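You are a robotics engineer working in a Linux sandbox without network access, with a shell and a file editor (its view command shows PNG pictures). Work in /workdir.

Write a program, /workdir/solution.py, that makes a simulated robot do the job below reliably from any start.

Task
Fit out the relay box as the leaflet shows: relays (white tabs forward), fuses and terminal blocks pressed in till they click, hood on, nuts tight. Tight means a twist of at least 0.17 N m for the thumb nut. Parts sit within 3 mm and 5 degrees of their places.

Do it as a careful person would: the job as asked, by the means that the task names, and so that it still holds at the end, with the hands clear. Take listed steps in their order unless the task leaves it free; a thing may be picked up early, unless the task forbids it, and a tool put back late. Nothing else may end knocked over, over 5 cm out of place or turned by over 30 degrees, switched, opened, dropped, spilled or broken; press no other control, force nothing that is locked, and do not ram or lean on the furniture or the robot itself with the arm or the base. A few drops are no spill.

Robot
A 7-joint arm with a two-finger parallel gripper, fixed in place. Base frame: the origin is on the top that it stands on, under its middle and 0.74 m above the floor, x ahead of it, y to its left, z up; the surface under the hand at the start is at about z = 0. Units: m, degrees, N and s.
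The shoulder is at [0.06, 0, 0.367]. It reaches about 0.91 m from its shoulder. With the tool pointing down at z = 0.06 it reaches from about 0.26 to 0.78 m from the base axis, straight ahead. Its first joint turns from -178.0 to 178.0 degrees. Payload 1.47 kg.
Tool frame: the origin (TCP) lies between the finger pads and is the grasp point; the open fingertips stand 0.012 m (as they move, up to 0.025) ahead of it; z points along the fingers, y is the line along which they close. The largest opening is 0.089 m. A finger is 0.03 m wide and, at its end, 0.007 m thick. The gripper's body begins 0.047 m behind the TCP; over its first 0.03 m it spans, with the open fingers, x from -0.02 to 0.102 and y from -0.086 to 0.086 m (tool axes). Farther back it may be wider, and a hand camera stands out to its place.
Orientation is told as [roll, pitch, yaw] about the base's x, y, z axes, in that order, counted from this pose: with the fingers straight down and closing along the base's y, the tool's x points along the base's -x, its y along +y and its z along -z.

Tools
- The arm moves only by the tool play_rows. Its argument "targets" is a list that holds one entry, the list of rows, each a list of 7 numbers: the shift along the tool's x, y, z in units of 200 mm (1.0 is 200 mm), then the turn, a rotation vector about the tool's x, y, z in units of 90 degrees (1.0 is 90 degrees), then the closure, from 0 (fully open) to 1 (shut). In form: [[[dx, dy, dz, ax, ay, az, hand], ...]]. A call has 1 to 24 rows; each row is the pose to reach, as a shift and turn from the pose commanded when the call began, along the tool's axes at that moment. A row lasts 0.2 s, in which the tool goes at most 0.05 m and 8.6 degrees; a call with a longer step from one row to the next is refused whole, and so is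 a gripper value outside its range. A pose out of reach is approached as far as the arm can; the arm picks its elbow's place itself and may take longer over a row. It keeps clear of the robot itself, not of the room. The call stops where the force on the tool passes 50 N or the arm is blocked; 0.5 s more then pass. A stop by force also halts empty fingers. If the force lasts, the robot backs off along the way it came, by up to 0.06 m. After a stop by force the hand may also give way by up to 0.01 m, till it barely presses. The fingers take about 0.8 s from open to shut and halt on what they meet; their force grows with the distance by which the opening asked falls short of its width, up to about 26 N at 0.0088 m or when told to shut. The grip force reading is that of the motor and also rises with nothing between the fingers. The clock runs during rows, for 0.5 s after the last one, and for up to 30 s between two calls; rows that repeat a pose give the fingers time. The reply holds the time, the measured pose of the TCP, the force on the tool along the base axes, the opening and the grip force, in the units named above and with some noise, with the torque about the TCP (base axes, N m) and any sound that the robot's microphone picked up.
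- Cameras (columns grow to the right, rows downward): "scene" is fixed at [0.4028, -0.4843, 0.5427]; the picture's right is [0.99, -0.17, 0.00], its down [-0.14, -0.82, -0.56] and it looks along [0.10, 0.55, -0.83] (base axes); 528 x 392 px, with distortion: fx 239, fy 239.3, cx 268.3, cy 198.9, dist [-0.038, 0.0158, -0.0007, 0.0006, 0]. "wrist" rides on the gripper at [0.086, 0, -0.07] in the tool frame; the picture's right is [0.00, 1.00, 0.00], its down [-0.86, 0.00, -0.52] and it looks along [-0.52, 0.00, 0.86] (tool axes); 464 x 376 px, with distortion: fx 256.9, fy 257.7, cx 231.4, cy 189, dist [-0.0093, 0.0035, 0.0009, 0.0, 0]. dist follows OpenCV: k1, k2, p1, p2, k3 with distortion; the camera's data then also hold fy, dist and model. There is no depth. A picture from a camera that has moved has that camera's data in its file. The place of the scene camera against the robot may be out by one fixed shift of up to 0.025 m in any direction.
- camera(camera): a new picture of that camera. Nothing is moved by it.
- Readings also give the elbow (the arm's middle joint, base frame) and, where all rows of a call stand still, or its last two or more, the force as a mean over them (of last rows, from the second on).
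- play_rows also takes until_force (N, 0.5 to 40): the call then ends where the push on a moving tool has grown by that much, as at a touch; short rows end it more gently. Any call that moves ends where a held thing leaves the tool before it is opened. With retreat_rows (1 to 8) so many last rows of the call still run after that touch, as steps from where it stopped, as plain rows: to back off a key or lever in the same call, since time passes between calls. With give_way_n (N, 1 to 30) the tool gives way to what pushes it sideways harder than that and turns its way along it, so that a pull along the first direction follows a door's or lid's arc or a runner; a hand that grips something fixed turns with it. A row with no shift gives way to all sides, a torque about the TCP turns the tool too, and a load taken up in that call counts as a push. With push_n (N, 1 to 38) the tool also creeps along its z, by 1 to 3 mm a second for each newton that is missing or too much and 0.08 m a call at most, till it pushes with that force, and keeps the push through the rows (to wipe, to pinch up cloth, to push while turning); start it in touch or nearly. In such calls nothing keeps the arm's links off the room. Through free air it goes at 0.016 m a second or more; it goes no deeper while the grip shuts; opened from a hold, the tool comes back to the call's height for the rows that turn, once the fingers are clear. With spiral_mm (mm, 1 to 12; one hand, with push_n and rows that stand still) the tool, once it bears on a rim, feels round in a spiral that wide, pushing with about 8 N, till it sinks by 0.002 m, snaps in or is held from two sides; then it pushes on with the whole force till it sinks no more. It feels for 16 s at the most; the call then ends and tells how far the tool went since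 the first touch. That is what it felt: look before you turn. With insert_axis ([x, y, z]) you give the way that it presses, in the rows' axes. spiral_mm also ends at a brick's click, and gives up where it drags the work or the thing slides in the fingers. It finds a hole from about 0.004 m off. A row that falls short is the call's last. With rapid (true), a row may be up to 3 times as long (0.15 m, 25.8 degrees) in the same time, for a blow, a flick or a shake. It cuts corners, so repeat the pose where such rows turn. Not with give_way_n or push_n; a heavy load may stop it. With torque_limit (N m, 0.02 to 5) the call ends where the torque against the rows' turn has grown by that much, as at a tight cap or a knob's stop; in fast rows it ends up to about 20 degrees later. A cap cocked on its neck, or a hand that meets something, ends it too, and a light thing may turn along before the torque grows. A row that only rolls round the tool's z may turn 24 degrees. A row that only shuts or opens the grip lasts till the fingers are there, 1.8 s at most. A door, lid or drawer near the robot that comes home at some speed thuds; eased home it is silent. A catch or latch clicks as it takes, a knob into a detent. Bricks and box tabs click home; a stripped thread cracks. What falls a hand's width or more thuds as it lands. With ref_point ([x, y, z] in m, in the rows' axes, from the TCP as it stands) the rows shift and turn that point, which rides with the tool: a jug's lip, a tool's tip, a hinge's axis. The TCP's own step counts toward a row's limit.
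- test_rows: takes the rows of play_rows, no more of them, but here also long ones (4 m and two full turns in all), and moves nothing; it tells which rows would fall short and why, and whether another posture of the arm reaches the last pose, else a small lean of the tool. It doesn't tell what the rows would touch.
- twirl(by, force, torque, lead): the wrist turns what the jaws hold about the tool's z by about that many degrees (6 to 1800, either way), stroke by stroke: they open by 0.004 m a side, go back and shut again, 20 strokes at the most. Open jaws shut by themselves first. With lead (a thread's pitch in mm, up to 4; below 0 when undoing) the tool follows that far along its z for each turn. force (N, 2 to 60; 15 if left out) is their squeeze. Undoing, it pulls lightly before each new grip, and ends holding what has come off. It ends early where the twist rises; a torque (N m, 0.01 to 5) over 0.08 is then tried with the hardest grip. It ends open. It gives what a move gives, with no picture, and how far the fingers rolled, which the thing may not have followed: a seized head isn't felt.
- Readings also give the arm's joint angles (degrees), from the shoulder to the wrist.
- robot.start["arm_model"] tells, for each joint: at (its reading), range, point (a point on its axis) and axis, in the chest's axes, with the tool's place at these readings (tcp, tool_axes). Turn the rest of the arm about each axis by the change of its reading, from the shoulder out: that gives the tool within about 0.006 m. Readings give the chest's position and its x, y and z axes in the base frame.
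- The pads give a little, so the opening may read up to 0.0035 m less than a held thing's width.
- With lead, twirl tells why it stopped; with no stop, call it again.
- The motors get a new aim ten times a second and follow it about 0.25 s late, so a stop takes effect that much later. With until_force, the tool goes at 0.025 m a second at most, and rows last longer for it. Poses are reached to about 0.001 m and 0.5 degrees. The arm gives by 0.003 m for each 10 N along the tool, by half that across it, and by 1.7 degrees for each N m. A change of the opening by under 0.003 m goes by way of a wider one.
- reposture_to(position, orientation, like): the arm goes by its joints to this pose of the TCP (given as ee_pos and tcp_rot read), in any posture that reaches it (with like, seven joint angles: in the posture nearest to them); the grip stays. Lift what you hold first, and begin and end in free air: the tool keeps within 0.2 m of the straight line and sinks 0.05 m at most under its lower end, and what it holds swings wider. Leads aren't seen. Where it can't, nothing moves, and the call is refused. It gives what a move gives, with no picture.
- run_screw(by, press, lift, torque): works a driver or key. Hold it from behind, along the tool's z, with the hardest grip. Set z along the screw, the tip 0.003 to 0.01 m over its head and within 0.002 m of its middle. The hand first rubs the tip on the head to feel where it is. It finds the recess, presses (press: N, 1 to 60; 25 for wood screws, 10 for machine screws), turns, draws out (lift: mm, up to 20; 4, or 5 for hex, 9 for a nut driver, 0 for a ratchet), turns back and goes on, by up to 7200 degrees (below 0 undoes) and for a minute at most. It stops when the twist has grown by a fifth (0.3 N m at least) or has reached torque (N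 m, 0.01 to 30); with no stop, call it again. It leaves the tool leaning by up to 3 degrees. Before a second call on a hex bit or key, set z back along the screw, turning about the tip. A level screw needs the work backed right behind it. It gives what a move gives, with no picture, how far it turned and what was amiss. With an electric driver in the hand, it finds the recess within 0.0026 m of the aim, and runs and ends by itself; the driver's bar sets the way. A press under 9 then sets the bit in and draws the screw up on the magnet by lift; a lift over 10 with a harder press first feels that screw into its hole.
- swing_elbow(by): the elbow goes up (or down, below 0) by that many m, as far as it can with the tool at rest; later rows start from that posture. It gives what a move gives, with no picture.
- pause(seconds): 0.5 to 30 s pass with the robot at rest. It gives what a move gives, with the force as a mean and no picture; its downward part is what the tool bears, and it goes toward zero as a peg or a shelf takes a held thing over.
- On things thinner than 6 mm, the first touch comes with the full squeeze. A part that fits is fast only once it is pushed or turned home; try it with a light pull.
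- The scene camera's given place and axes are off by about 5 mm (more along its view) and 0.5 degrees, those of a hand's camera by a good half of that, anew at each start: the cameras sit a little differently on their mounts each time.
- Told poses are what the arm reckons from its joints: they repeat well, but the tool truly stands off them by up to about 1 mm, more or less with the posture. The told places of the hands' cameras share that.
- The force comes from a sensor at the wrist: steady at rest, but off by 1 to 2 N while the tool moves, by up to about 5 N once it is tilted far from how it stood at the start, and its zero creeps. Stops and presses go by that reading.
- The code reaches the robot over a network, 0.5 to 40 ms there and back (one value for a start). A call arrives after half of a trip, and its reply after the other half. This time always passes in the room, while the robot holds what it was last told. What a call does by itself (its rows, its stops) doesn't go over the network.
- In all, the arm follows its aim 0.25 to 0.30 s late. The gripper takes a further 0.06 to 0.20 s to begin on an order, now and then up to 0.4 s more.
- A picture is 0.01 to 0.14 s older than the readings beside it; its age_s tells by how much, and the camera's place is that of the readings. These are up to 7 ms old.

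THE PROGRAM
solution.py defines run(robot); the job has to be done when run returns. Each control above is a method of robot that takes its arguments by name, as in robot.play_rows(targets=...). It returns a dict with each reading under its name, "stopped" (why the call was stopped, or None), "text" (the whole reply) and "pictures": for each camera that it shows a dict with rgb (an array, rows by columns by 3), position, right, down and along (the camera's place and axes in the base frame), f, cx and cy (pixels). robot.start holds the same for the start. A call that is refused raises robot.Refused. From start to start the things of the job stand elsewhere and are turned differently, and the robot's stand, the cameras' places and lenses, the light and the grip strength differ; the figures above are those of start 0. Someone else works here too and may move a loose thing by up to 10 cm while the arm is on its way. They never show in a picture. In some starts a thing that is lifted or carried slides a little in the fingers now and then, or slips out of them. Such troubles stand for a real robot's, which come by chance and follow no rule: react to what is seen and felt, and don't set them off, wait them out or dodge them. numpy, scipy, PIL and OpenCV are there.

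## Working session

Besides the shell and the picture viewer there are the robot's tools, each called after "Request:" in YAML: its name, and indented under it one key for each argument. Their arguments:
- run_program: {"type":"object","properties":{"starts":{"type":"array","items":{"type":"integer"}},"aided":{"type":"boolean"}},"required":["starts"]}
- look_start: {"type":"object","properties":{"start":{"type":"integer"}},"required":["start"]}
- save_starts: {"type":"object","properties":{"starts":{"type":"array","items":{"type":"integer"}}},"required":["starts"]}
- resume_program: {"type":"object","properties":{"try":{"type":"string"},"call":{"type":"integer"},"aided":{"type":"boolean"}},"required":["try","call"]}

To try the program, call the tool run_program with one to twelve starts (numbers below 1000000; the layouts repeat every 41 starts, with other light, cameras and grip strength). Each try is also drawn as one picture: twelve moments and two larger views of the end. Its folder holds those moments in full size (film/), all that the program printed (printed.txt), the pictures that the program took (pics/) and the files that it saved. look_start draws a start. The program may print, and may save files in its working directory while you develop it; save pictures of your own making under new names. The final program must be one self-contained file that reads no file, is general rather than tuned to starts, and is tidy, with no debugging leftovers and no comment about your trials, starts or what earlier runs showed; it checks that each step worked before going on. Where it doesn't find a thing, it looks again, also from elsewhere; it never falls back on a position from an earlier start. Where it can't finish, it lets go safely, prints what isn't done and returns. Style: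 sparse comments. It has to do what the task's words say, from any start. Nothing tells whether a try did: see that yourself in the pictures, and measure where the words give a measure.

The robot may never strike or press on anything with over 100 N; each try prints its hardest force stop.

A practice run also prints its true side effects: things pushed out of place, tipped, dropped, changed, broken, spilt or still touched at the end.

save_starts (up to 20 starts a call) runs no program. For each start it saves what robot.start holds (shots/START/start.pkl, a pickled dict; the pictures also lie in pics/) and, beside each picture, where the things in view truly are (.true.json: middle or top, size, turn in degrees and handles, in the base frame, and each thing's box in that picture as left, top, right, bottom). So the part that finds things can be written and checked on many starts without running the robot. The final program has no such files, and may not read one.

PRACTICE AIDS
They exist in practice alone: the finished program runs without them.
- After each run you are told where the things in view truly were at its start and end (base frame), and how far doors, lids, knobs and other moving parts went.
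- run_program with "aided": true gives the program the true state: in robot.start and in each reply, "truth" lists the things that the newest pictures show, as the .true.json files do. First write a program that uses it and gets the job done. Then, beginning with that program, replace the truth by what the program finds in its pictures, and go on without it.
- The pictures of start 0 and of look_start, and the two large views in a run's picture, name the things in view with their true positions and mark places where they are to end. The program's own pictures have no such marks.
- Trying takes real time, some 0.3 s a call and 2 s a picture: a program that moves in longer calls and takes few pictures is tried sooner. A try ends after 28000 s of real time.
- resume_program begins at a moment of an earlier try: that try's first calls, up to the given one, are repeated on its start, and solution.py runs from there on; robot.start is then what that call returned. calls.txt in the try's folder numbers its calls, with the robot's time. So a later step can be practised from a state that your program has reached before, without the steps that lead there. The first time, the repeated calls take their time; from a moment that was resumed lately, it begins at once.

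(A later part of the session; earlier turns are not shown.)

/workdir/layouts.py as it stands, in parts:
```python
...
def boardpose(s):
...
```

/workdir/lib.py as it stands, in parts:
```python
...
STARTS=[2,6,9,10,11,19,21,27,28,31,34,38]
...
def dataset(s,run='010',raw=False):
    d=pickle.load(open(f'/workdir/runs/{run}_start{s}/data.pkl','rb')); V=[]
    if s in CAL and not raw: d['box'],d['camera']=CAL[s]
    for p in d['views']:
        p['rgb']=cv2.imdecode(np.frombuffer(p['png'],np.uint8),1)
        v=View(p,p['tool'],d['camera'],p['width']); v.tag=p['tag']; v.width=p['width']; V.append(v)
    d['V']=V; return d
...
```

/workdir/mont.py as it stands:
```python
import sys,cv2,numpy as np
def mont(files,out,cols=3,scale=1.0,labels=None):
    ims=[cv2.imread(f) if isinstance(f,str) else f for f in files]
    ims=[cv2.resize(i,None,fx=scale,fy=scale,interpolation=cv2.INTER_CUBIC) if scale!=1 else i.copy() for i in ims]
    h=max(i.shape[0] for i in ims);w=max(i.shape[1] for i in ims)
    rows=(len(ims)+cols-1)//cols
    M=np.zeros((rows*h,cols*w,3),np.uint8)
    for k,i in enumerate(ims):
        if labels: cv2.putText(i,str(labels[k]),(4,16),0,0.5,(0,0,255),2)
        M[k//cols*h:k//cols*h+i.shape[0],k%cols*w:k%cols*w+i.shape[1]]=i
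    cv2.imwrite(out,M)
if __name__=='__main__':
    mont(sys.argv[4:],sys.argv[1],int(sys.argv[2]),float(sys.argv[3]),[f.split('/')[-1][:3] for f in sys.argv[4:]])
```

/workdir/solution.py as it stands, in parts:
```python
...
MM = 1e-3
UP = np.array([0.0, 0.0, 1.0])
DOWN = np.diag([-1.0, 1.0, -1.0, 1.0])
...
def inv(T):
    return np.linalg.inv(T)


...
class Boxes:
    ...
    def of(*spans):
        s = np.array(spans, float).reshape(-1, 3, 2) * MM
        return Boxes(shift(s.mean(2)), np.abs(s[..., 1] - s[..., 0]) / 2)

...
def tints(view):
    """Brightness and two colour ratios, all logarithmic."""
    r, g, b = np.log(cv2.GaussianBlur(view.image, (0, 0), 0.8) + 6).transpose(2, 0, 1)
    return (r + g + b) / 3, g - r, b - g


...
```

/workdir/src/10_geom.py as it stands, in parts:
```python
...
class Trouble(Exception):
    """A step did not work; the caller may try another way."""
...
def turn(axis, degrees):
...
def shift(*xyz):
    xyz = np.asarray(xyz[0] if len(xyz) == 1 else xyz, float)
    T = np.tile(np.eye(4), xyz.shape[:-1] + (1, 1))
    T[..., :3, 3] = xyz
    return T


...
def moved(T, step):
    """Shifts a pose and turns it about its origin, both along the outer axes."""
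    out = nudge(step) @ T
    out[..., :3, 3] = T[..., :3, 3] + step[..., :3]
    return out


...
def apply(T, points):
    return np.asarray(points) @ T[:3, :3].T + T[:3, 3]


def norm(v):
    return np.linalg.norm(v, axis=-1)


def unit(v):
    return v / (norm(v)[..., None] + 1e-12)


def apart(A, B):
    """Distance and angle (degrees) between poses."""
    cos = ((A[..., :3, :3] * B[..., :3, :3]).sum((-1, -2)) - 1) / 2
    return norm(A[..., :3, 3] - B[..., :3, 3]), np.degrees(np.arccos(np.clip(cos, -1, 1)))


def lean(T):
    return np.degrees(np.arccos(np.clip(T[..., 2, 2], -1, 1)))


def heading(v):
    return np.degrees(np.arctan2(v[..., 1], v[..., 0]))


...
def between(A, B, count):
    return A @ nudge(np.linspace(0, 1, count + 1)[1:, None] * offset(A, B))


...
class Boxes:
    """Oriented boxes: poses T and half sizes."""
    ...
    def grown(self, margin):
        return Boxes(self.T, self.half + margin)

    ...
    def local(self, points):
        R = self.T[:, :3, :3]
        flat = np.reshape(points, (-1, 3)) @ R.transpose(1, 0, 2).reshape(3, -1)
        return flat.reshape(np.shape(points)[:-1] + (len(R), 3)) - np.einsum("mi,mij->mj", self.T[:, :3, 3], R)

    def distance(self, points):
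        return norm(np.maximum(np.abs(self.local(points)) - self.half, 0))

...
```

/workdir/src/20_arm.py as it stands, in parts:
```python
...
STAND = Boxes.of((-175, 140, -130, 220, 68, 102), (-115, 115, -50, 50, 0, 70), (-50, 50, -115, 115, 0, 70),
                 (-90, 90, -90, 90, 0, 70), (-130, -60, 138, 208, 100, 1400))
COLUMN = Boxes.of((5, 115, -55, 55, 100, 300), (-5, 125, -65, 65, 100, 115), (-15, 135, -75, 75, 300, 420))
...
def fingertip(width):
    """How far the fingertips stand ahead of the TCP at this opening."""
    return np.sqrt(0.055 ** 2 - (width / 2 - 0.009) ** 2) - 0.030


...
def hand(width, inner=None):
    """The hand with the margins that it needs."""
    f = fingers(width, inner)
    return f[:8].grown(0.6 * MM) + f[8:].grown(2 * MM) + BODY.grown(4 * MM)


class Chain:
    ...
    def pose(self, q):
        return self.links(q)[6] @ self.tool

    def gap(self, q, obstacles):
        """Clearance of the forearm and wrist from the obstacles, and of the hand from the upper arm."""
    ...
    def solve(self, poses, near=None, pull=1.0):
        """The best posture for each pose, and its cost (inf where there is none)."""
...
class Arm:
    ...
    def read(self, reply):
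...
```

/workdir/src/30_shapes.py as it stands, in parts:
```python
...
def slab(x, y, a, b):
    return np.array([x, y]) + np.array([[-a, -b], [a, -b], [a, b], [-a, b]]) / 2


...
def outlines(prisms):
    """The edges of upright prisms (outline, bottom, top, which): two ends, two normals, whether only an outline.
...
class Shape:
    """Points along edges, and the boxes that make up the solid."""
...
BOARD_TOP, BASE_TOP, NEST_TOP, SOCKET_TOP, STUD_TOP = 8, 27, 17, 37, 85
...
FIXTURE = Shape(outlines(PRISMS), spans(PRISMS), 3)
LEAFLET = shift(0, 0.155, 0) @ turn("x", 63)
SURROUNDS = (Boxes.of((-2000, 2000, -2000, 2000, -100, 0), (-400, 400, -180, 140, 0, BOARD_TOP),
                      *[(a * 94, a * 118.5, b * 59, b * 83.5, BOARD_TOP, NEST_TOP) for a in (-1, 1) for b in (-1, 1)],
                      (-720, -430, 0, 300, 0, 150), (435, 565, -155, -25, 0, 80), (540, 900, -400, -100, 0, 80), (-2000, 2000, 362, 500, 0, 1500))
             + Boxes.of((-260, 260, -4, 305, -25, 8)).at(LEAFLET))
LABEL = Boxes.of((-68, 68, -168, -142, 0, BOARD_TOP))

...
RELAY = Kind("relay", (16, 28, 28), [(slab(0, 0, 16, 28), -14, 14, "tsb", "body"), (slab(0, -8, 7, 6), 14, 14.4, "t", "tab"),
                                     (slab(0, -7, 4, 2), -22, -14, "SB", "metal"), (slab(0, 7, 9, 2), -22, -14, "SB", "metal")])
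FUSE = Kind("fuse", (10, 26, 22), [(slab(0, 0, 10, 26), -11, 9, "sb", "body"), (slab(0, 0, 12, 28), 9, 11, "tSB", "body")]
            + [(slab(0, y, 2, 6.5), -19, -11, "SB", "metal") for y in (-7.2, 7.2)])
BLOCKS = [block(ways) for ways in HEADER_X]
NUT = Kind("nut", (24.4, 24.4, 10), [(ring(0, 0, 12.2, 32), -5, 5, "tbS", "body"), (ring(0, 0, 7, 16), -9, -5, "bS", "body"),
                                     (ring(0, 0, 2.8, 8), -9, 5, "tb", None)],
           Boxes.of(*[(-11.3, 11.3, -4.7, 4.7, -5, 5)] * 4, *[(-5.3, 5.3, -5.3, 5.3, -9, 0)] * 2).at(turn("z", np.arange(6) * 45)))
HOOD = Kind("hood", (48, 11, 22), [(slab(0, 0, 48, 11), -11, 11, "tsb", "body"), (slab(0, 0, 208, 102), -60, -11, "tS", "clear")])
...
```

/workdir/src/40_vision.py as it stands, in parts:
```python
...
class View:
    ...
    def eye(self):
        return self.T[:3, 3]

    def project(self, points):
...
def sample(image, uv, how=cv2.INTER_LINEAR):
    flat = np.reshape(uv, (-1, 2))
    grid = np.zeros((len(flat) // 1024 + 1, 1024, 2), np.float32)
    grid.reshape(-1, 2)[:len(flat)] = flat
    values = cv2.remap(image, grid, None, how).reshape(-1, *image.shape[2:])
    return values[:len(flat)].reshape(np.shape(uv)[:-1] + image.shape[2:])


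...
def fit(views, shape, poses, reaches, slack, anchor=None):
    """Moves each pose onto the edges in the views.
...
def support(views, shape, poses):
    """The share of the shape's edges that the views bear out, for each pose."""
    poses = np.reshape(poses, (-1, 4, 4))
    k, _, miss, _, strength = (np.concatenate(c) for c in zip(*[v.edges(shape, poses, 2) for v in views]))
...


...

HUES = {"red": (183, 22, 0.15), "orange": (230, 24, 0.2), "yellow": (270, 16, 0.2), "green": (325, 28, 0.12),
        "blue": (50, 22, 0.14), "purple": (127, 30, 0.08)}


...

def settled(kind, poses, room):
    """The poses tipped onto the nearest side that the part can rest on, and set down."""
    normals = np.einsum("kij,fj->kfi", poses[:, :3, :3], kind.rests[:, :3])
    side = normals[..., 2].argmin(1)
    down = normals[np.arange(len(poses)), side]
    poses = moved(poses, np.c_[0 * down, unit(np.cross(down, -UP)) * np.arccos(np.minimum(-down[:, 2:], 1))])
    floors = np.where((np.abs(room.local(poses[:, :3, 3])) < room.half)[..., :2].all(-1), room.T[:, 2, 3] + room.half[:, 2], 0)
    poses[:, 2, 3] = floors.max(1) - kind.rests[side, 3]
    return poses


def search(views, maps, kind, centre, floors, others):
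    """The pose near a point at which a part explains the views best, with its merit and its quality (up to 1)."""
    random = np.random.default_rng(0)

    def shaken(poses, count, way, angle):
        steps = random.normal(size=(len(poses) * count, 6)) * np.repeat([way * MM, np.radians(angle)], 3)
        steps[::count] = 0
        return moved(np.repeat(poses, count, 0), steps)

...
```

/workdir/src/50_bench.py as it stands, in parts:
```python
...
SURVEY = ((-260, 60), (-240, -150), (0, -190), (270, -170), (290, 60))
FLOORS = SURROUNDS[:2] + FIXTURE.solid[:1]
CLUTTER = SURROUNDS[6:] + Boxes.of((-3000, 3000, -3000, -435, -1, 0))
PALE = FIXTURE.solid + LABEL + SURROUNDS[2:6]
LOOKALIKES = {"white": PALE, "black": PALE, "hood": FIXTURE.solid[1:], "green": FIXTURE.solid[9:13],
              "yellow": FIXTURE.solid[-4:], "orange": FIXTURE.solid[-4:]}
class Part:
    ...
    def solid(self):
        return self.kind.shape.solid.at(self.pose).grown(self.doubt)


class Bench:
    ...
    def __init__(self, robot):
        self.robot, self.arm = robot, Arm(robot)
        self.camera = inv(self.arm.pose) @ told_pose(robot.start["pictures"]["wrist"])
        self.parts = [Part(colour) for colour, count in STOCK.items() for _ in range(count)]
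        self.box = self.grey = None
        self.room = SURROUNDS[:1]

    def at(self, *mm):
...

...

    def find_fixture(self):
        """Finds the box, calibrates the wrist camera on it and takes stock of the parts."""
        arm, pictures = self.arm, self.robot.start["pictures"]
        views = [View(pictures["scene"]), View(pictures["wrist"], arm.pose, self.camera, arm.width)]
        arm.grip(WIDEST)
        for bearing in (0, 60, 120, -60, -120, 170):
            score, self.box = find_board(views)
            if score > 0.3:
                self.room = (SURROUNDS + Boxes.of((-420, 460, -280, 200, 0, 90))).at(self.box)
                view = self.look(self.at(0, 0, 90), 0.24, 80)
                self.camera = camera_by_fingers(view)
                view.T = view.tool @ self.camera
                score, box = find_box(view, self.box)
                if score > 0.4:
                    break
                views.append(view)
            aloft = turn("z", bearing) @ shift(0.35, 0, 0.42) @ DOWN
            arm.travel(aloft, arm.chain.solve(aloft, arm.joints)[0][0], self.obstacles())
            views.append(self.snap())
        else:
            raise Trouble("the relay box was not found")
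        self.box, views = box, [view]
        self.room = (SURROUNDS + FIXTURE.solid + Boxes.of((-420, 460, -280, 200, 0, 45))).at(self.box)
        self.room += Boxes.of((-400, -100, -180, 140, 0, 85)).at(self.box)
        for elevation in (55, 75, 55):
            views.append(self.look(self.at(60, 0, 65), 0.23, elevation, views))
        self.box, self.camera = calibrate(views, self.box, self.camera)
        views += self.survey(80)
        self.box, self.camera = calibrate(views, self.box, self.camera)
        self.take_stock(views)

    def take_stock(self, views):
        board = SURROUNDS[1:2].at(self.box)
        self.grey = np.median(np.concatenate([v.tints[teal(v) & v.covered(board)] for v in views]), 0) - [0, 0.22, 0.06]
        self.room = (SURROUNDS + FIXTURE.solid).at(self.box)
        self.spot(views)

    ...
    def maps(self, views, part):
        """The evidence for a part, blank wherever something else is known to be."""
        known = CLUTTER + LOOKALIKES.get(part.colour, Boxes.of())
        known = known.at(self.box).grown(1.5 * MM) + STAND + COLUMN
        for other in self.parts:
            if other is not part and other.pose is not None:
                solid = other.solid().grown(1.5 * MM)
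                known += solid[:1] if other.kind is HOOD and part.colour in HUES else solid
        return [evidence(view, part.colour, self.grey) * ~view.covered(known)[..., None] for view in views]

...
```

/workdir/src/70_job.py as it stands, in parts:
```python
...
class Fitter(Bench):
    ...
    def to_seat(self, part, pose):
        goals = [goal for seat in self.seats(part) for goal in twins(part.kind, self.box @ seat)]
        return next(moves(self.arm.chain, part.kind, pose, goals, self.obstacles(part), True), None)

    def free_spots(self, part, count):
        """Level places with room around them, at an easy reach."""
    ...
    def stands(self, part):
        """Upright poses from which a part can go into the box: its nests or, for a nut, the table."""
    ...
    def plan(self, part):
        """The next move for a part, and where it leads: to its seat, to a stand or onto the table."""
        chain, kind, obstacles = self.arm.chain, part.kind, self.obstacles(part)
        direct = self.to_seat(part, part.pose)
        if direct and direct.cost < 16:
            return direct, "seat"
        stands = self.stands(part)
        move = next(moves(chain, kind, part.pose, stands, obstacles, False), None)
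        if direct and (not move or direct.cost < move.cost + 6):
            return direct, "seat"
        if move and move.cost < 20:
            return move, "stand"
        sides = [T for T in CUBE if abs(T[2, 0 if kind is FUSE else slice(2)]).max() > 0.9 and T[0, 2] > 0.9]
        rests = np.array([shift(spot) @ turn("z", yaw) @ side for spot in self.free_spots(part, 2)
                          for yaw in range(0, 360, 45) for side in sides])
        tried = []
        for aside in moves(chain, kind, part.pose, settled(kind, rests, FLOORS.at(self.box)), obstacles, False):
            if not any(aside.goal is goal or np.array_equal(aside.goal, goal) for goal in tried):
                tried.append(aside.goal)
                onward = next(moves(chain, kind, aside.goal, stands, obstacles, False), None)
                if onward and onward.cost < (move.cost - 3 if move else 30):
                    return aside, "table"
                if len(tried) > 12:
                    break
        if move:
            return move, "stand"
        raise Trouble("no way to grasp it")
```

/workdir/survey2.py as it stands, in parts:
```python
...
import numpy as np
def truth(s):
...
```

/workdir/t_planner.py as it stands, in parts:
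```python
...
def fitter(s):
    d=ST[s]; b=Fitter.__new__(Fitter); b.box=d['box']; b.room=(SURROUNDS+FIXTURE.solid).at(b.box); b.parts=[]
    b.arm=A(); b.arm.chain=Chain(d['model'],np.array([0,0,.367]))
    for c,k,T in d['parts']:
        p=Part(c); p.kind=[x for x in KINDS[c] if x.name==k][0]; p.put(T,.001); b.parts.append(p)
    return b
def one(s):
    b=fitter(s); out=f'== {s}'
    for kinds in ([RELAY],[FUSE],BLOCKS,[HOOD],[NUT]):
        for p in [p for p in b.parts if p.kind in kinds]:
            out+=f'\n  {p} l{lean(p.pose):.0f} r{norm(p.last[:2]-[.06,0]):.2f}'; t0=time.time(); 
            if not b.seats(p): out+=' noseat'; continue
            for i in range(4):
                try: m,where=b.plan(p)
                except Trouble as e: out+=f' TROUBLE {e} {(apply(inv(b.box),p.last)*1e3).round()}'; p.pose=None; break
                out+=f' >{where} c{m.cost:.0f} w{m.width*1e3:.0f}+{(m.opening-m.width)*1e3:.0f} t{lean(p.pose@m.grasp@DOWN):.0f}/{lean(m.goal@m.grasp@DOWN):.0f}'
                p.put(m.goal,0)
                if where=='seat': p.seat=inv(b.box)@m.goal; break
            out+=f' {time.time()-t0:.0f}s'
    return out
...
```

View /workdir/v/m.png

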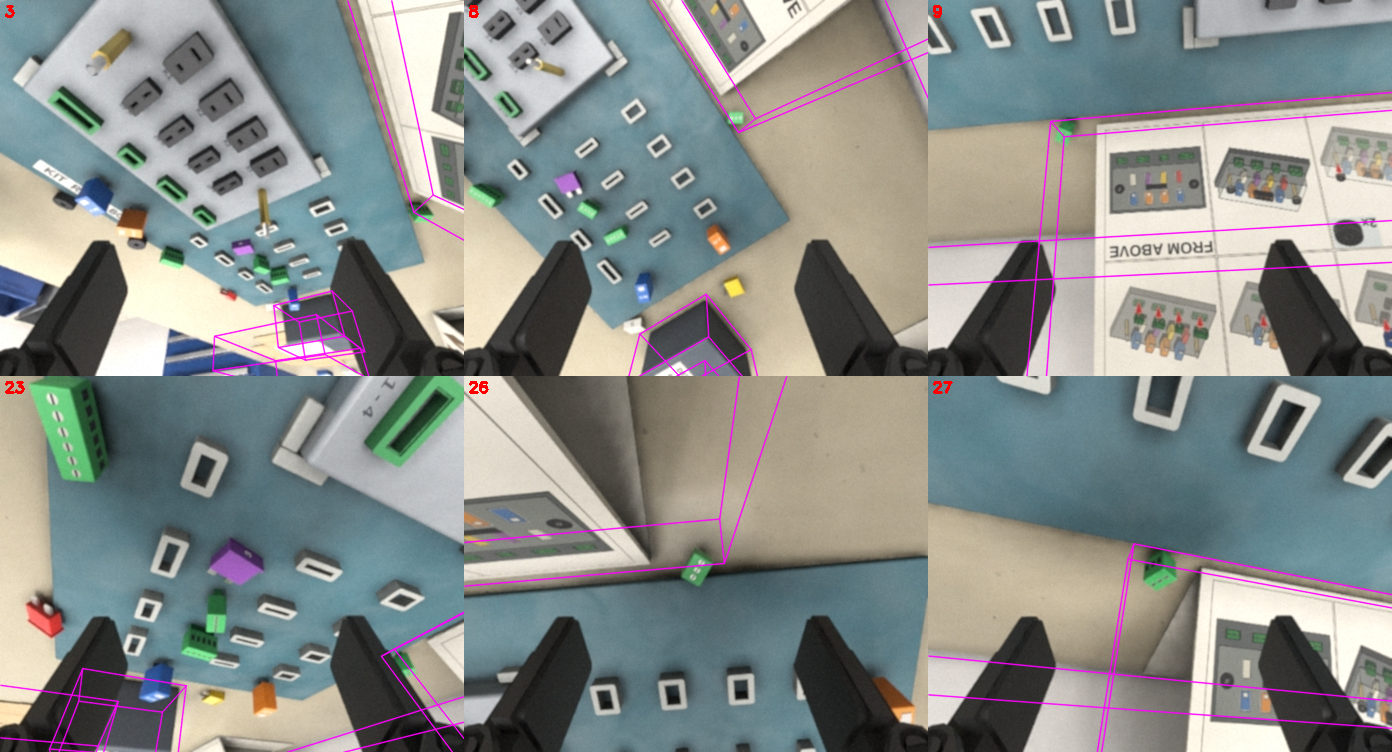

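```bash
cd /workdir && cat > t_room.py <<'E'
from layouts import *
from collections import defaultdict
C=defaultdict(list)
for s in range(41):
    b=boardpose(s)
    if b is None or b[2]=='relay box leaflet': print('skip',s); continue
    R,B,_=b; y0=np.degrees(np.arctan2(R[1,0],R[0,0]))
    for t in truth(s):
        if 'size' in t and t['size'][0]>=0.05: C[t['name']].append((*np.round((R.T@(np.array(t['centre'])-B)-[0,.02,0])[:2]*1e3).astype(int).tolist(),round((t.get('yaw',0)-y0+180)%360-180),s))
        elif 'size' not in t: C[t['name']].append((0,0,0,s))
for k,v in C.items():
    a=np.array(v); print(k,len(v),a.min(0)[:3],a.max(0)[:3])
    if 'hood' in k or 'leaf' in k: m=np.median(a,0); print('  ',[x for x in v if np.abs(np.array(x)-m)[:3].max()>6])
E
python t_room.py
```

```text
skip 1
skip 2
skip 4
skip 5
skip 10
skip 11
skip 16
skip 18
skip 27
skip 29
skip 34
skip 35
skip 37
skip 38
skip 40
clear hood 26 [-362  -68 -162] [-194   83  179]
   [(-310, 83, -112, 3), (-231, 40, -5, 7), (-292, 62, 179, 14), (-362, -68, -7, 15), (-277, 35, -13, 20), (-284, 36, -22, 23), (-269, 41, -162, 28), (-290, 64, -11, 32), (-194, -19, -94, 33)]
relay kit board 6 [  0 -20   0] [  0 -20   0]
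relay box base 18 [0 0 0] [0 0 0]
address label 1 [ 500 -126    0] [ 500 -126    0]
```

```bash
cd /workdir && python - <<'E'
s=open('src/30_shapes.py').read()
a=s.index('LEAFLET = shift'); b=s.index('LABEL = Boxes')
s=s[:a]+'''TABLE = Boxes.of((-2000, 2000, -2000, 2000, -100, 0))
FLOORS = TABLE + Boxes.of((-400, 400, -180, 140, 0, BOARD_TOP)) + FIXTURE.solid[:1]
BRACKETS = Boxes.of(*[(a * 94, a * 118.5, b * 59, b * 83.5, BOARD_TOP, NEST_TOP) for a in (-1, 1) for b in (-1, 1)])
# The tub, the label feeder and its label, the blocks beside it, and the wall.
NEIGHBOURS = Boxes.of((-665, -416, 5, 326, 0, 125), (438, 562, -150, -28, 0, 78), (445, 555, -178, -140, 62, 82),
                      (540, 900, -400, -100, 0, 80), (-2000, 2000, 362, 500, 0, 1500))
EASEL = shift(0, 0.155, 0) @ turn("x", 63)
LEAFLET = Shape(outlines([(slab(0, 148.5, 420, 297), -1, 0, "t")]),
                Boxes.of((-213, 213, -4, 300, -60, 5), (-213, 213, 30, 200, -170, -60)), 6)
'''+s[b:]
open('src/30_shapes.py','w').write(s)
s=open('src/40_vision.py').read()
s=s.replace('''

HUES = {''','''

def find_leaflet(views, box):
    """The room that the leaflet takes up behind the board."""
    starts = box @ shift(np.arange(-60, 61, 6)[:, None] * [MM, 0, 0]) @ EASEL
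    poses = fit(views, LEAFLET, starts, (4, 3, 2), (0.004, 0.004, 1e-4, 1e-4, 1e-4, 0.01))
    scores = support(views, LEAFLET, poses)
    print(scores.max(), np.sort(scores[norm((poses-poses[scores.argmax()])[:,:3,3])>.008])[-1], apply(inv(box),poses[scores.argmax(),:3,3])*1e3)
    return LEAFLET.solid.at(poses[scores.argmax()]) if scores.max() > 0.3 else LEAFLET.solid.grown([0.05, 0, 0]).at(box @ EASEL)


HUES = {''')
open('src/40_vision.py','w').write(s)
s=open('src/50_bench.py').read()
a=s.index('FLOORS ='); b=s.index('LOOKALIKES =')
s=s[:a]+'''BEYOND = Boxes.of((-3000, 3000, -3000, -435, -1, 0))
PALE = FIXTURE.solid + LABEL + BRACKETS
'''+s[b:]
s=s.replace("self.box = self.grey = None\n        self.room = SURROUNDS[:1]","self.box = self.grey = self.clutter = None\n        self.room = TABLE")
s=s.replace("self.room = (SURROUNDS + Boxes.of((-420, 460, -280, 200, 0, 90))).at(self.box)","self.assume_full(90)")
s=s.replace("""        self.room = (SURROUNDS + FIXTURE.solid + Boxes.of((-420, 460, -280, 200, 0, 45))).at(self.box)
        self.room += Boxes.of((-400, -100, -180, 140, 0, 85)).at(self.box)
""","        self.assume_full(88)\n")
s=s.replace('''    def find_fixture(self):''','''    def assume_full(self, height):
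        """Keeps out of the room in which the parts, not yet found, may lie."""
        self.room = (TABLE + NEIGHBOURS + LEAFLET.solid.grown([0.05, 0, 0]).at(EASEL)
                     + Boxes.of((-420, 460, -280, 200, 0, height))).at(self.box)

    def find_fixture(self):''')
s=s.replace("board = SURROUNDS[1:2].at(self.box)","board = FLOORS[1:2].at(self.box)")
s=s.replace("        self.room = (SURROUNDS + FIXTURE.solid).at(self.box)\n","""        beside = NEIGHBOURS.at(self.box) + find_leaflet(views, self.box)
        self.room = (FLOORS + BRACKETS + FIXTURE.solid[1:]).at(self.box) + beside
        self.clutter = beside + BEYOND.at(self.box) + STAND + COLUMN
""")
s=s.replace("""        known = CLUTTER + LOOKALIKES.get(part.colour, Boxes.of())
        known = known.at(self.box).grown(1.5 * MM) + STAND + COLUMN
""","""        known = self.clutter + LOOKALIKES.get(part.colour, Boxes.of()).at(self.box).grown(1.5 * MM)
""")
open('src/50_bench.py','w').write(s)
E
python - <<'E'
exec(open('/workdir/lib.py').read())
for s in STARTS:
    d=dataset(s); t=[t for t in d['truth'] if 'leaflet' in t['name']][0]
    print(s,(apply(inv(d['box']),t['centre'])*1e3).round()-[0,93,133],end=' '); find_leaflet(d['V'][:9],d['box'])
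E
```

```text
2 [  1. 155.   0.] 0.0 0.0 [-60. 155.   0.]
6 [-19. 160.   1.] 0.0 0.0 [-60. 155.  -0.]
9 [ -9. 158.   0.] 0.0 0.0 [-60. 155.   0.]
10 [  0. 155.   0.] 0.0 0.0 [-60. 155.  -0.]
11 [  1. 154.   0.] 0.0 0.0 [-60. 155.  -0.]
19 [  0. 155.   0.] 0.0 0.0 [-60. 155.   0.]
21 [  8. 158.   0.] 0.0 0.0 [-60. 155.  -0.]
27 [ -1. 155.   0.] 0.0 0.0 [-60. 155.   0.]
28 [ 42. 161.   0.] 0.0 0.0 [-60. 155.   0.]
31 [  1. 155.   0.] 0.0 0.0 [-60. 155.  -0.]
34 [ -0. 155.   0.] 0.0 0.0 [-60. 155.  -0.]
38 [-24. 161.   0.] 0.0 0.0 [-60. 155.   0.]
```

```bash
cd /workdir && python - <<'E'
s=open('src/30_shapes.py').read()
a=s.index('LEAFLET = Shape'); b=s.index('LABEL = Boxes')
s=s[:a]+'''SHEET = Shape(outlines([(slab(0, 148.5, 420, 297), -1, 0, "t")]), Boxes.of(), 6)
LEAFLET = Boxes.of((-213, 213, -4, 300, -60, 5), (-213, 213, 30, 200, -170, -60))
'''+s[b:]
open('src/30_shapes.py','w').write(s)
s=open('src/40_vision.py').read()
s=s.replace("fit(views, LEAFLET,","fit(views, SHEET,").replace("support(views, LEAFLET,","support(views, SHEET,").replace("LEAFLET.solid","LEAFLET")
open('src/40_vision.py','w').write(s)
s=open('src/50_bench.py').read().replace("LEAFLET.solid","LEAFLET")
open('src/50_bench.py','w').write(s)
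E
cat > t_leaf2.py <<'E'
exec(open('/workdir/lib.py').read())
for s in STARTS:
    d=dataset(s); t=[t for t in d['truth'] if 'leaflet' in t['name']][0]
    print(s,(apply(inv(d['box']),t['centre'])*1e3).round()-[0,93,133],end=' '); find_leaflet(d['V'][:9],d['box'])
E
python t_leaf2.py
```

```text
2 [  1. 155.   0.] 0.5205230647080727 0.5138667934996578 [ -7.92 153.55   0.1 ]
6 [-19. 160.   1.] 0.46670370148638424 0.4625276119631101 [-14.89 155.96   0.21]
9 [ -9. 158.   0.] 0.5055459960096296 0.4899990819634046 [-11.46 157.19   0.21]
10 [  0. 155.   0.] 0.6656099067688727 0.6360996164629786 [  0.08 154.93   0.12]
11 [  1. 154.   0.] 0.6466668022869075 0.6417126365201721 [  0.24 153.98   0.17]
19 [  0. 155.   0.] 0.6321018688300437 0.5867599350857169 [ -6.51 155.73   0.2 ]
21 [  8. 158.   0.] 0.6756506565019492 0.6588667307249881 [  8.61 156.35   0.26]
27 [ -1. 155.   0.] 0.5484356908312245 0.5480832425285916 [  9.83 153.41   0.09]
28 [ 42. 161.   0.] 0.511990051266294 0.48488043058789526 [ 41.84 158.47   0.2 ]
31 [  1. 155.   0.] 0.5180545288669414 0.5008993738653257 [  7.44 154.28   0.12]
34 [ -0. 155.   0.] 0.5867063928350674 0.5565192739419633 [  0.44 154.02   0.19]
38 [-24. 161.   0.] 0.4633752939253664 0.4348455581689623 [-24.51 158.57   0.2 ]
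```

```bash
cd /workdir && cat > t_leaf3.py <<'E'
exec(open('/workdir/lib.py').read())
ims=[]
for s in STARTS:
    d=dataset(s); t=[t for t in d['truth'] if 'leaflet' in t['name']][0]; V=d['V'][:9]
    maps=[v.tints[...,2]-v.tints[...,1]+0.3*v.tints[...,0] for v in V]
    xs=np.arange(-60,61,2.0); sc=np.zeros(len(xs))
    for v,m in zip(V,maps):
        for side in (-1,1):
            x,y,o=np.meshgrid(xs,np.arange(10,120,8.),[-7,-4,4,7],indexing='ij')
            uv=v.project(apply(d['box']@EASEL,np.stack([x+side*(210+o),y,0*x],-1)*MM))
            val=sample(m,uv); ok=(sample(v.free,uv,cv2.INTER_NEAREST)>0).all(-1)
            sc+=(ok*np.clip(val[...,:2].min(-1)-val[...,2:].max(-1),0,0.1)).sum(1)
    print(s,(apply(inv(d['box']),t['centre'])*1e3).round()-[0,93,133],xs[sc.argmax()],sc.max().round(2),sc[np.abs(xs-xs[sc.argmax()])>10].max().round(2))
E
python t_leaf3.py
```

```text
2 [  1. 155.   0.] -2.0 4.3 1.18
6 [-19. 160.   1.] -18.0 4.04 0.71
9 [ -9. 158.   0.] -10.0 4.29 0.9
10 [  0. 155.   0.] 0.0 2.93 0.62
11 [  1. 154.   0.] -2.0 5.01 0.84
19 [  0. 155.   0.] 0.0 2.39 0.57
21 [  8. 158.   0.] 6.0 4.08 0.8
27 [ -1. 155.   0.] 0.0 4.04 0.84
28 [ 42. 161.   0.] 42.0 2.98 1.31
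31 [  1. 155.   0.] 2.0 2.93 0.6
34 [ -0. 155.   0.] -2.0 4.1 0.78
38 [-24. 161.   0.] -24.0 5.23 0.85
```

```bash
cd /workdir && python - <<'E'
s=open('src/30_shapes.py').read()
s=s.replace('''SHEET = Shape(outlines([(slab(0, 148.5, 420, 297), -1, 0, "t")]), Boxes.of(), 6)
LEAFLET = Boxes.of((-213, 213, -4, 300, -60, 5), (-213, 213, 30, 200, -170, -60))''','''LEAFLET = Boxes.of((-215, 215, -4, 300, -60, 5), (-215, 215, 30, 200, -170, -60))''')
open('src/30_shapes.py','w').write(s)
s=open('src/40_vision.py').read()
a=s.index('def find_leaflet'); b=s.index('HUES = {')
s=s[:a]+'''def find_leaflet(views, box):
    """The room that the leaflet takes up, from where its paper ends against the table."""
    shifts = np.arange(-70, 71, 2.0)
    x, y, out = np.meshgrid(shifts, np.arange(10, 120, 8.0), [-7, -4, 4, 7], indexing="ij")
    score = np.zeros(len(shifts))
    for view, side in product(views, (-1, 1)):
        uv = view.project(apply(box @ EASEL, np.stack([x + side * (210 + out), y, 0 * x], -1) * MM))
        paper = sample(view.tints, uv) @ [0.3, -1, 1]
        step = np.clip(paper[..., :2].min(-1) - paper[..., 2:].max(-1), 0, 0.1)
        score += (step * sample(view.free, uv, cv2.INTER_NEAREST).all(-1)).sum(1)
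    if score.max() < 1.5:
        return LEAFLET.grown([0.05, 0, 0]).at(box @ EASEL)
    return LEAFLET.at(box @ shift(shifts[score.argmax()] * MM, 0, 0) @ EASEL)


'''+s[b:]
open('src/40_vision.py','w').write(s)
E
cat > src/60_plan.py <<'E'
# ---------------------------------------------------------------- planning grasps

BACK = 0.04
STEEPEST = 63
Move = namedtuple("Move", "cost grasp width opening goal first second")


def twins(kind, pose):
    """The poses in which a part looks the same."""
    return pose @ turn("z", np.arange(0, 360, {RELAY: 360, NUT: 30}.get(kind, 180)))


class Grasps:
    """Tool poses in a part's frame, with the fingertips level with its middle; `way` numbers their directions.

    The fingers close along the y axis of `frame`, on a face with the half sizes `half`.
    """

    def __init__(self, frame, half, angles, sides, yaws=(0, 180), cost=0):
        self.width, self.cost, self.area = 2 * half[1], cost, max(4 * half[0] * half[2], 200e-6)
        face = half * np.array(list(product(np.linspace(-0.95, 0.95, 14), [0], np.linspace(-0.95, 0.95, 14))))
        rows = []
        for way, (angle, yaw) in enumerate(product(angles, yaws)):
            tool = turn("y", angle) @ DOWN
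            x, _, z = (face @ tool[:3, :3]).T
            for side in np.array(sides) * MM:
                under = np.abs(x - side) < 0.0145
                if under.mean() > 0.3:
                    rows.append((way, frame @ turn("z", yaw) @ tool @ shift(side, 0, -fingertip(self.width)), side,
                                 np.where(under, z, np.inf), min(z[under].min() + 0.017, z.max() - 0.0005)))
        self.way, self.poses, self.side, self.spots, self.deepest = (np.array(column) for column in zip(*rows))

    def at(self, index, depth):
        return self.poses[index] @ shift(depth[:, None] * UP)

    def hold(self, index, depth):
        """The side (mm) of a square as large as the patch that a pad covers."""
        return np.sqrt((self.spots[index] < depth[:, None]).mean(1) * self.area) / MM

    def narrow(self, index, depth, pose, shape, obstacles):
        """Of these grasps, those that can take a part at a pose, and how deep they can go."""
        keep = (pose @ self.poses[index])[:, 2, 2] < -np.cos(np.radians(STEEPEST))
        index, high = index[keep], depth[keep]
        low = np.minimum(np.quantile(self.spots[index], 45e-6 / self.area, axis=1, method="lower"), high)
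        obstacles = obstacles[obstacles.distance(pose[:3, 3]) < 0.26]
        keep = shape.gap(pose @ self.at(index, low), obstacles, MM) > 0.4 * MM
        index, low, high = index[keep], low[keep], high[keep]
        for share in (1, 0.5, 0.5, 0.5, 0.5):
            middle, todo = low + share * (high - low), high - low > 0.4 * MM
            free = np.ones(len(index), bool)
            free[todo] = shape.gap(pose @ self.at(index[todo], middle[todo]), obstacles, MM) > 0.4 * MM
            low, high = np.where(free & todo, middle, low), np.where(free, high, middle)
        keep = self.hold(index, low) > 6.3
        return index[keep], low[keep]

    def best(self, index, depth):
        """The firmest grasp for each direction, and its cost."""
        cost = self.cost + 70 / self.hold(index, depth) + np.abs(self.side[index]) * 40
        order = np.argsort(cost)
        order = order[np.unique(self.way[index[order]], return_index=True)[1]]
        return index[order], depth[order], cost[order]


def square_grasps(kind, from_top):
    """Grasps with the pads flat on two sides of a part."""
    angles, sides = ([0], range(-6, 7, 3)) if from_top else (range(-180, 180, 5), range(-21, 22, 3))
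    if kind is NUT:
        return [Grasps(np.eye(4), kind.half * [0.15, 1, 1], angles[::2], range(-12, 13, 3), range(0, 360, 30))]
    half = kind.half + [0, MM, 0] * (kind is FUSE) if False else kind.half
    rim = np.array([0, MM * (kind is FUSE), 0])
    across = [Grasps(turn("z", 90), half[[1, 0, 2]] + rim, angles, sides)]
    return [Grasps(np.eye(4), half + rim, angles, sides)] + ([] if kind is HOOD else across)


def rough_grasps(kind, pose):
    """Grasps from above across a part as it lies; it may turn as the fingers close."""
    found, flat = [], np.abs(pose[2, :3]).argmin()
    for yaw in range(0, 180, 15):
        frame = inv(pose) @ shift(pose[:3, 3]) @ turn("z", heading(pose[:3, flat]) + yaw)
        corners = apply(inv(frame), kind.corners)
        low, high = corners.min(0), corners.max(0)
        found.append(Grasps(frame @ shift((low + high) / 2), (high - low) / 2 * [0.6, 1, 1], range(-45, 46, 9), (0, -4, 4),
                            cost=6 * abs(np.sin(np.radians(2 * yaw)))))
    return found


def backed(tool, way=BACK):
    return tool @ shift(0, 0, -way)


def raised(tool, way=BACK):
    return shift(0, 0, way) @ tool


def lifted(tool):
    return shift(unit(UP - tool[:3, 2]) * BACK) @ tool


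def moves(chain, tables, pose, goals, obstacles):
    """Ways to take a part from a pose to any of the goals with one of the grasps in the tables, the best first."""
    def effort(tools):
        postures, cost = chain.solve(tools)
        cost += (lean(tools @ DOWN) / 55) ** 4 + (postures[:, 6] / 150) ** 2
        return postures, np.where(chain.gap(postures, obstacles) > 0.006, cost, np.inf)

    def approach(tool, posture, shape, ends):
        """The posture at the first of the ends, if the ways to all of them are clear."""
        path = np.concatenate([between(tool, end, 5) for end in ends])
        postures, cost = chain.solve(np.array(ends), posture, 10)
        if cost.max() < 30 and shape.gap(path, obstacles, MM).min() > 0 and chain.gap(postures, obstacles).min() > 0.006:
            return postures[0]

    found = []
    for grasps in tables:
        for spare in (8 * MM, 4.5 * MM):
            shape = hand(grasps.width + spare, grasps.width)
            index, depth = grasps.narrow(np.arange(len(grasps.way)), grasps.deepest, pose, shape, obstacles)
            picks, deep, grip = grasps.best(index, depth)
            first, cost = np.zeros((grasps.way.max() + 1, 7)), np.full(grasps.way.max() + 1, np.inf)
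            first[grasps.way[picks]], cost[grasps.way[picks]] = effort(pose @ grasps.at(picks, deep))
            keep, before = cost[grasps.way[index]] < 25, len(found)
            for goal in goals if keep.any() else ():
                both, deep, grip = grasps.best(*grasps.narrow(index[keep], depth[keep], goal, shape, obstacles))
                tools = grasps.at(both, deep)
                second, total = effort(goal @ tools)
                total += grip + cost[grasps.way[both]] + 3 * (spare < 8 * MM) + 3 * apart(pose, goal)[0]
                found += [Move(total[i], tools[i], grasps.width, grasps.width + spare, goal, first[grasps.way[both[i]]], second[i])
                          for i in np.nonzero(total < 45)[0]]
            if min((move.cost for move in found[before:]), default=np.inf) < 12:
                break
    for move in sorted(found, key=lambda move: move.cost):
        shape, a, b = hand(move.opening, move.width), pose @ move.grasp, move.goal @ move.grasp
        first = approach(a, move.first, shape, [backed(a), lifted(a)])
        second = None if first is None else approach(b, move.second, shape, [raised(b), backed(b)])
        if second is not None:
            yield move._replace(first=first, second=second)


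E
python - <<'E'
s=open('/workdir/src/60_plan.py').read()
s=s.replace("    half = kind.half + [0, MM, 0] * (kind is FUSE) if False else kind.half\n","").replace("half[[1, 0, 2]] + rim","kind.half[[1, 0, 2]] + rim").replace("Grasps(np.eye(4), half + rim","Grasps(np.eye(4), kind.half + rim")
open('/workdir/src/60_plan.py','w').write(s)
s=open('/workdir/src/70_job.py').read()
s=s.replace("next(moves(self.arm.chain, part.kind, pose, goals, self.obstacles(part), True), None)","next(moves(self.arm.chain, square_grasps(part.kind, True), pose, goals, self.obstacles(part)), None)")
a=s.index("        stands = self.stands(part)")
s=s[:a]+'''        stands, square = self.stands(part), square_grasps(kind, False)
        move = next(moves(chain, square, part.pose, stands, obstacles), None)
        if direct and (not move or direct.cost < move.cost + 6):
            return direct, "seat"
        if move and move.cost < 15:
            return move, "stand"
        floors = FLOORS.at(self.box)
        places = np.array([shift(spot) @ turn("z", yaw) for spot in self.free_spots(part, 2) for yaw in range(0, 360, 45)])
        sides = [turn("y", 90), turn("y", -90)] + [turn("x", 90), turn("x", -90)] * (kind in (RELAY, *BLOCKS))
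        rests = settled(kind, np.concatenate([places @ side for side in sides]), floors)
        as_it_lies = grounded(kind, places @ shift(-part.pose[:3, 3]) @ part.pose, floors)
        best = move.cost - 3 if move else np.inf, move, "stand"
        for tables, goals, where in ((square, rests, "table"), (rough_grasps(kind, part.pose), as_it_lies, "anyhow")):
            tried = set()
            for aside in moves(chain, tables, part.pose, goals, obstacles):
                if aside.goal.tobytes() not in tried and len(tried) < 10 and best[0] > 12:
                    tried.add(aside.goal.tobytes())
                    onward = next(moves(chain, square, settled(kind, aside.goal[None], floors)[0], stands, obstacles), None)
                    cost = max(onward.cost if onward else 30 + lean(aside.goal) / 20, aside.cost + 4 * (where == "anyhow"))
                    best = min(best, (cost, aside, where), key=lambda choice: choice[0])
                elif len(tried) == 10 or best[0] <= 12:
                    break
            if best[0] < 14:
                break
        if best[1] is None:
            raise Trouble("no way to grasp it")
        return best[1:]
'''
open('/workdir/src/70_job.py','w').write(s)
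s=open('/workdir/src/40_vision.py').read()
a=s.index("def settled"); b=s.index("def search")
s=s[:a]+'''def grounded(kind, poses, floors):
    """The poses, set down on the floor that is under them."""
    over = (np.abs(floors.local(poses[:, :3, 3])) < floors.half)[..., :2].all(-1)
    poses = poses.copy()
    poses[:, 2, 3] = np.where(over, floors.T[:, 2, 3] + floors.half[:, 2], 0).max(1) - (poses[:, 2, :3] @ kind.corners.T).min(1)
    return poses


def settled(kind, poses, floors):
    """The poses tipped onto the nearest side that the part can rest on, and set down."""
    normals = np.einsum("kij,fj->kfi", poses[:, :3, :3], kind.rests[:, :3])
    down = normals[np.arange(len(poses)), normals[..., 2].argmin(1)]
    tip = unit(np.cross(down, -UP)) * np.arccos(np.minimum(-down[:, 2:], 1))
    return grounded(kind, moved(poses, np.c_[0 * tip, tip]), floors)


'''+s[b:]
open('/workdir/src/40_vision.py','w').write(s)
s=open('/workdir/t_planner.py').read()
s=s.replace("b.room=(SURROUNDS+FIXTURE.solid).at(b.box)","b.room=(FLOORS+BRACKETS+FIXTURE.solid[1:]+NEIGHBOURS+LEAFLET.at(shift({6:-.018,9:-.01,21:.006,28:.042,38:-.024}.get(s,0),0,0)@EASEL)).at(b.box)")
s=s.replace("p.put(m.goal,0)","p.put(settled(p.kind,m.goal[None],FLOORS.at(b.box))[0] if where=='anyhow' else m.goal,0)")
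open('/workdir/t_planner.py','w').write(s)
E
export OMP_NUM_THREADS=1 OPENBLAS_NUM_THREADS=1; time python t_planner.py | grep -E '==|TROU|anyhow|nut.*>.*>|c1[4-9]|c[2-9][0-9]|rror' | cut -c1-150
```

```text
== 2
  white fuse l110 r0.73 >anyhow c12 w39+8 t27/27 >stand c12 w28+8 t40/50 >seat c4 w12+8 t0/0 2s
== 6
== 9
== 10
  red fuse l87 r0.34 >anyhow c6 w30+8 t0/0 >stand c10 w28+8 t42/45 >seat c5 w12+8 t0/0 2s
== 11
  blue relay l53 r0.74 >stand c14 w16+8 t7/60 >seat c5 w16+8 t0/0 0s
  white fuse l87 r0.79 >anyhow c11 w30+8 t27/27 >stand c11 w28+8 t42/45 >seat c4 w12+8 t0/0 3s
== 19
== 21
== 27
  black nut l43 r0.14 >stand c10 w24+8 t17/60 >seat c6 w24+8 t0/0 1s
== 28
  orange relay l90 r0.75 >anyhow c11 w23+8 t36/36 >stand c8 w16+8 t35/55 >seat c4 w16+8 t0/0 2s
  black nut l90 r0.29 >stand c14 w24+8 t30/60 >seat c6 w24+8 t0/0 1s
== 31
  orange relay l90 r0.80 >anyhow c13 w29+8 t36/36 >stand c8 w16+8 t35/55 >seat c5 w16+8 t0/0 3s
  white fuse l87 r0.56 >anyhow c6 w30+8 t0/0 >stand c10 w28+8 t42/45 >seat c4 w12+8 t0/0 2s
  black nut l52 r0.17 >anyhow c6 w24+8 t0/0 >seat c7 w24+8 t38/0 3s
== 34
  black nut l13 r0.20 >stand c7 w24+8 t24/30 >seat c6 w24+8 t0/0 1s
== 38
  black nut l0 r0.11 >stand c7 w24+8 t40/40 >seat c6 w24+8 t0/0 1s
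real	0m38.562s
user	1m11.842s
sys	0m0.613s
```

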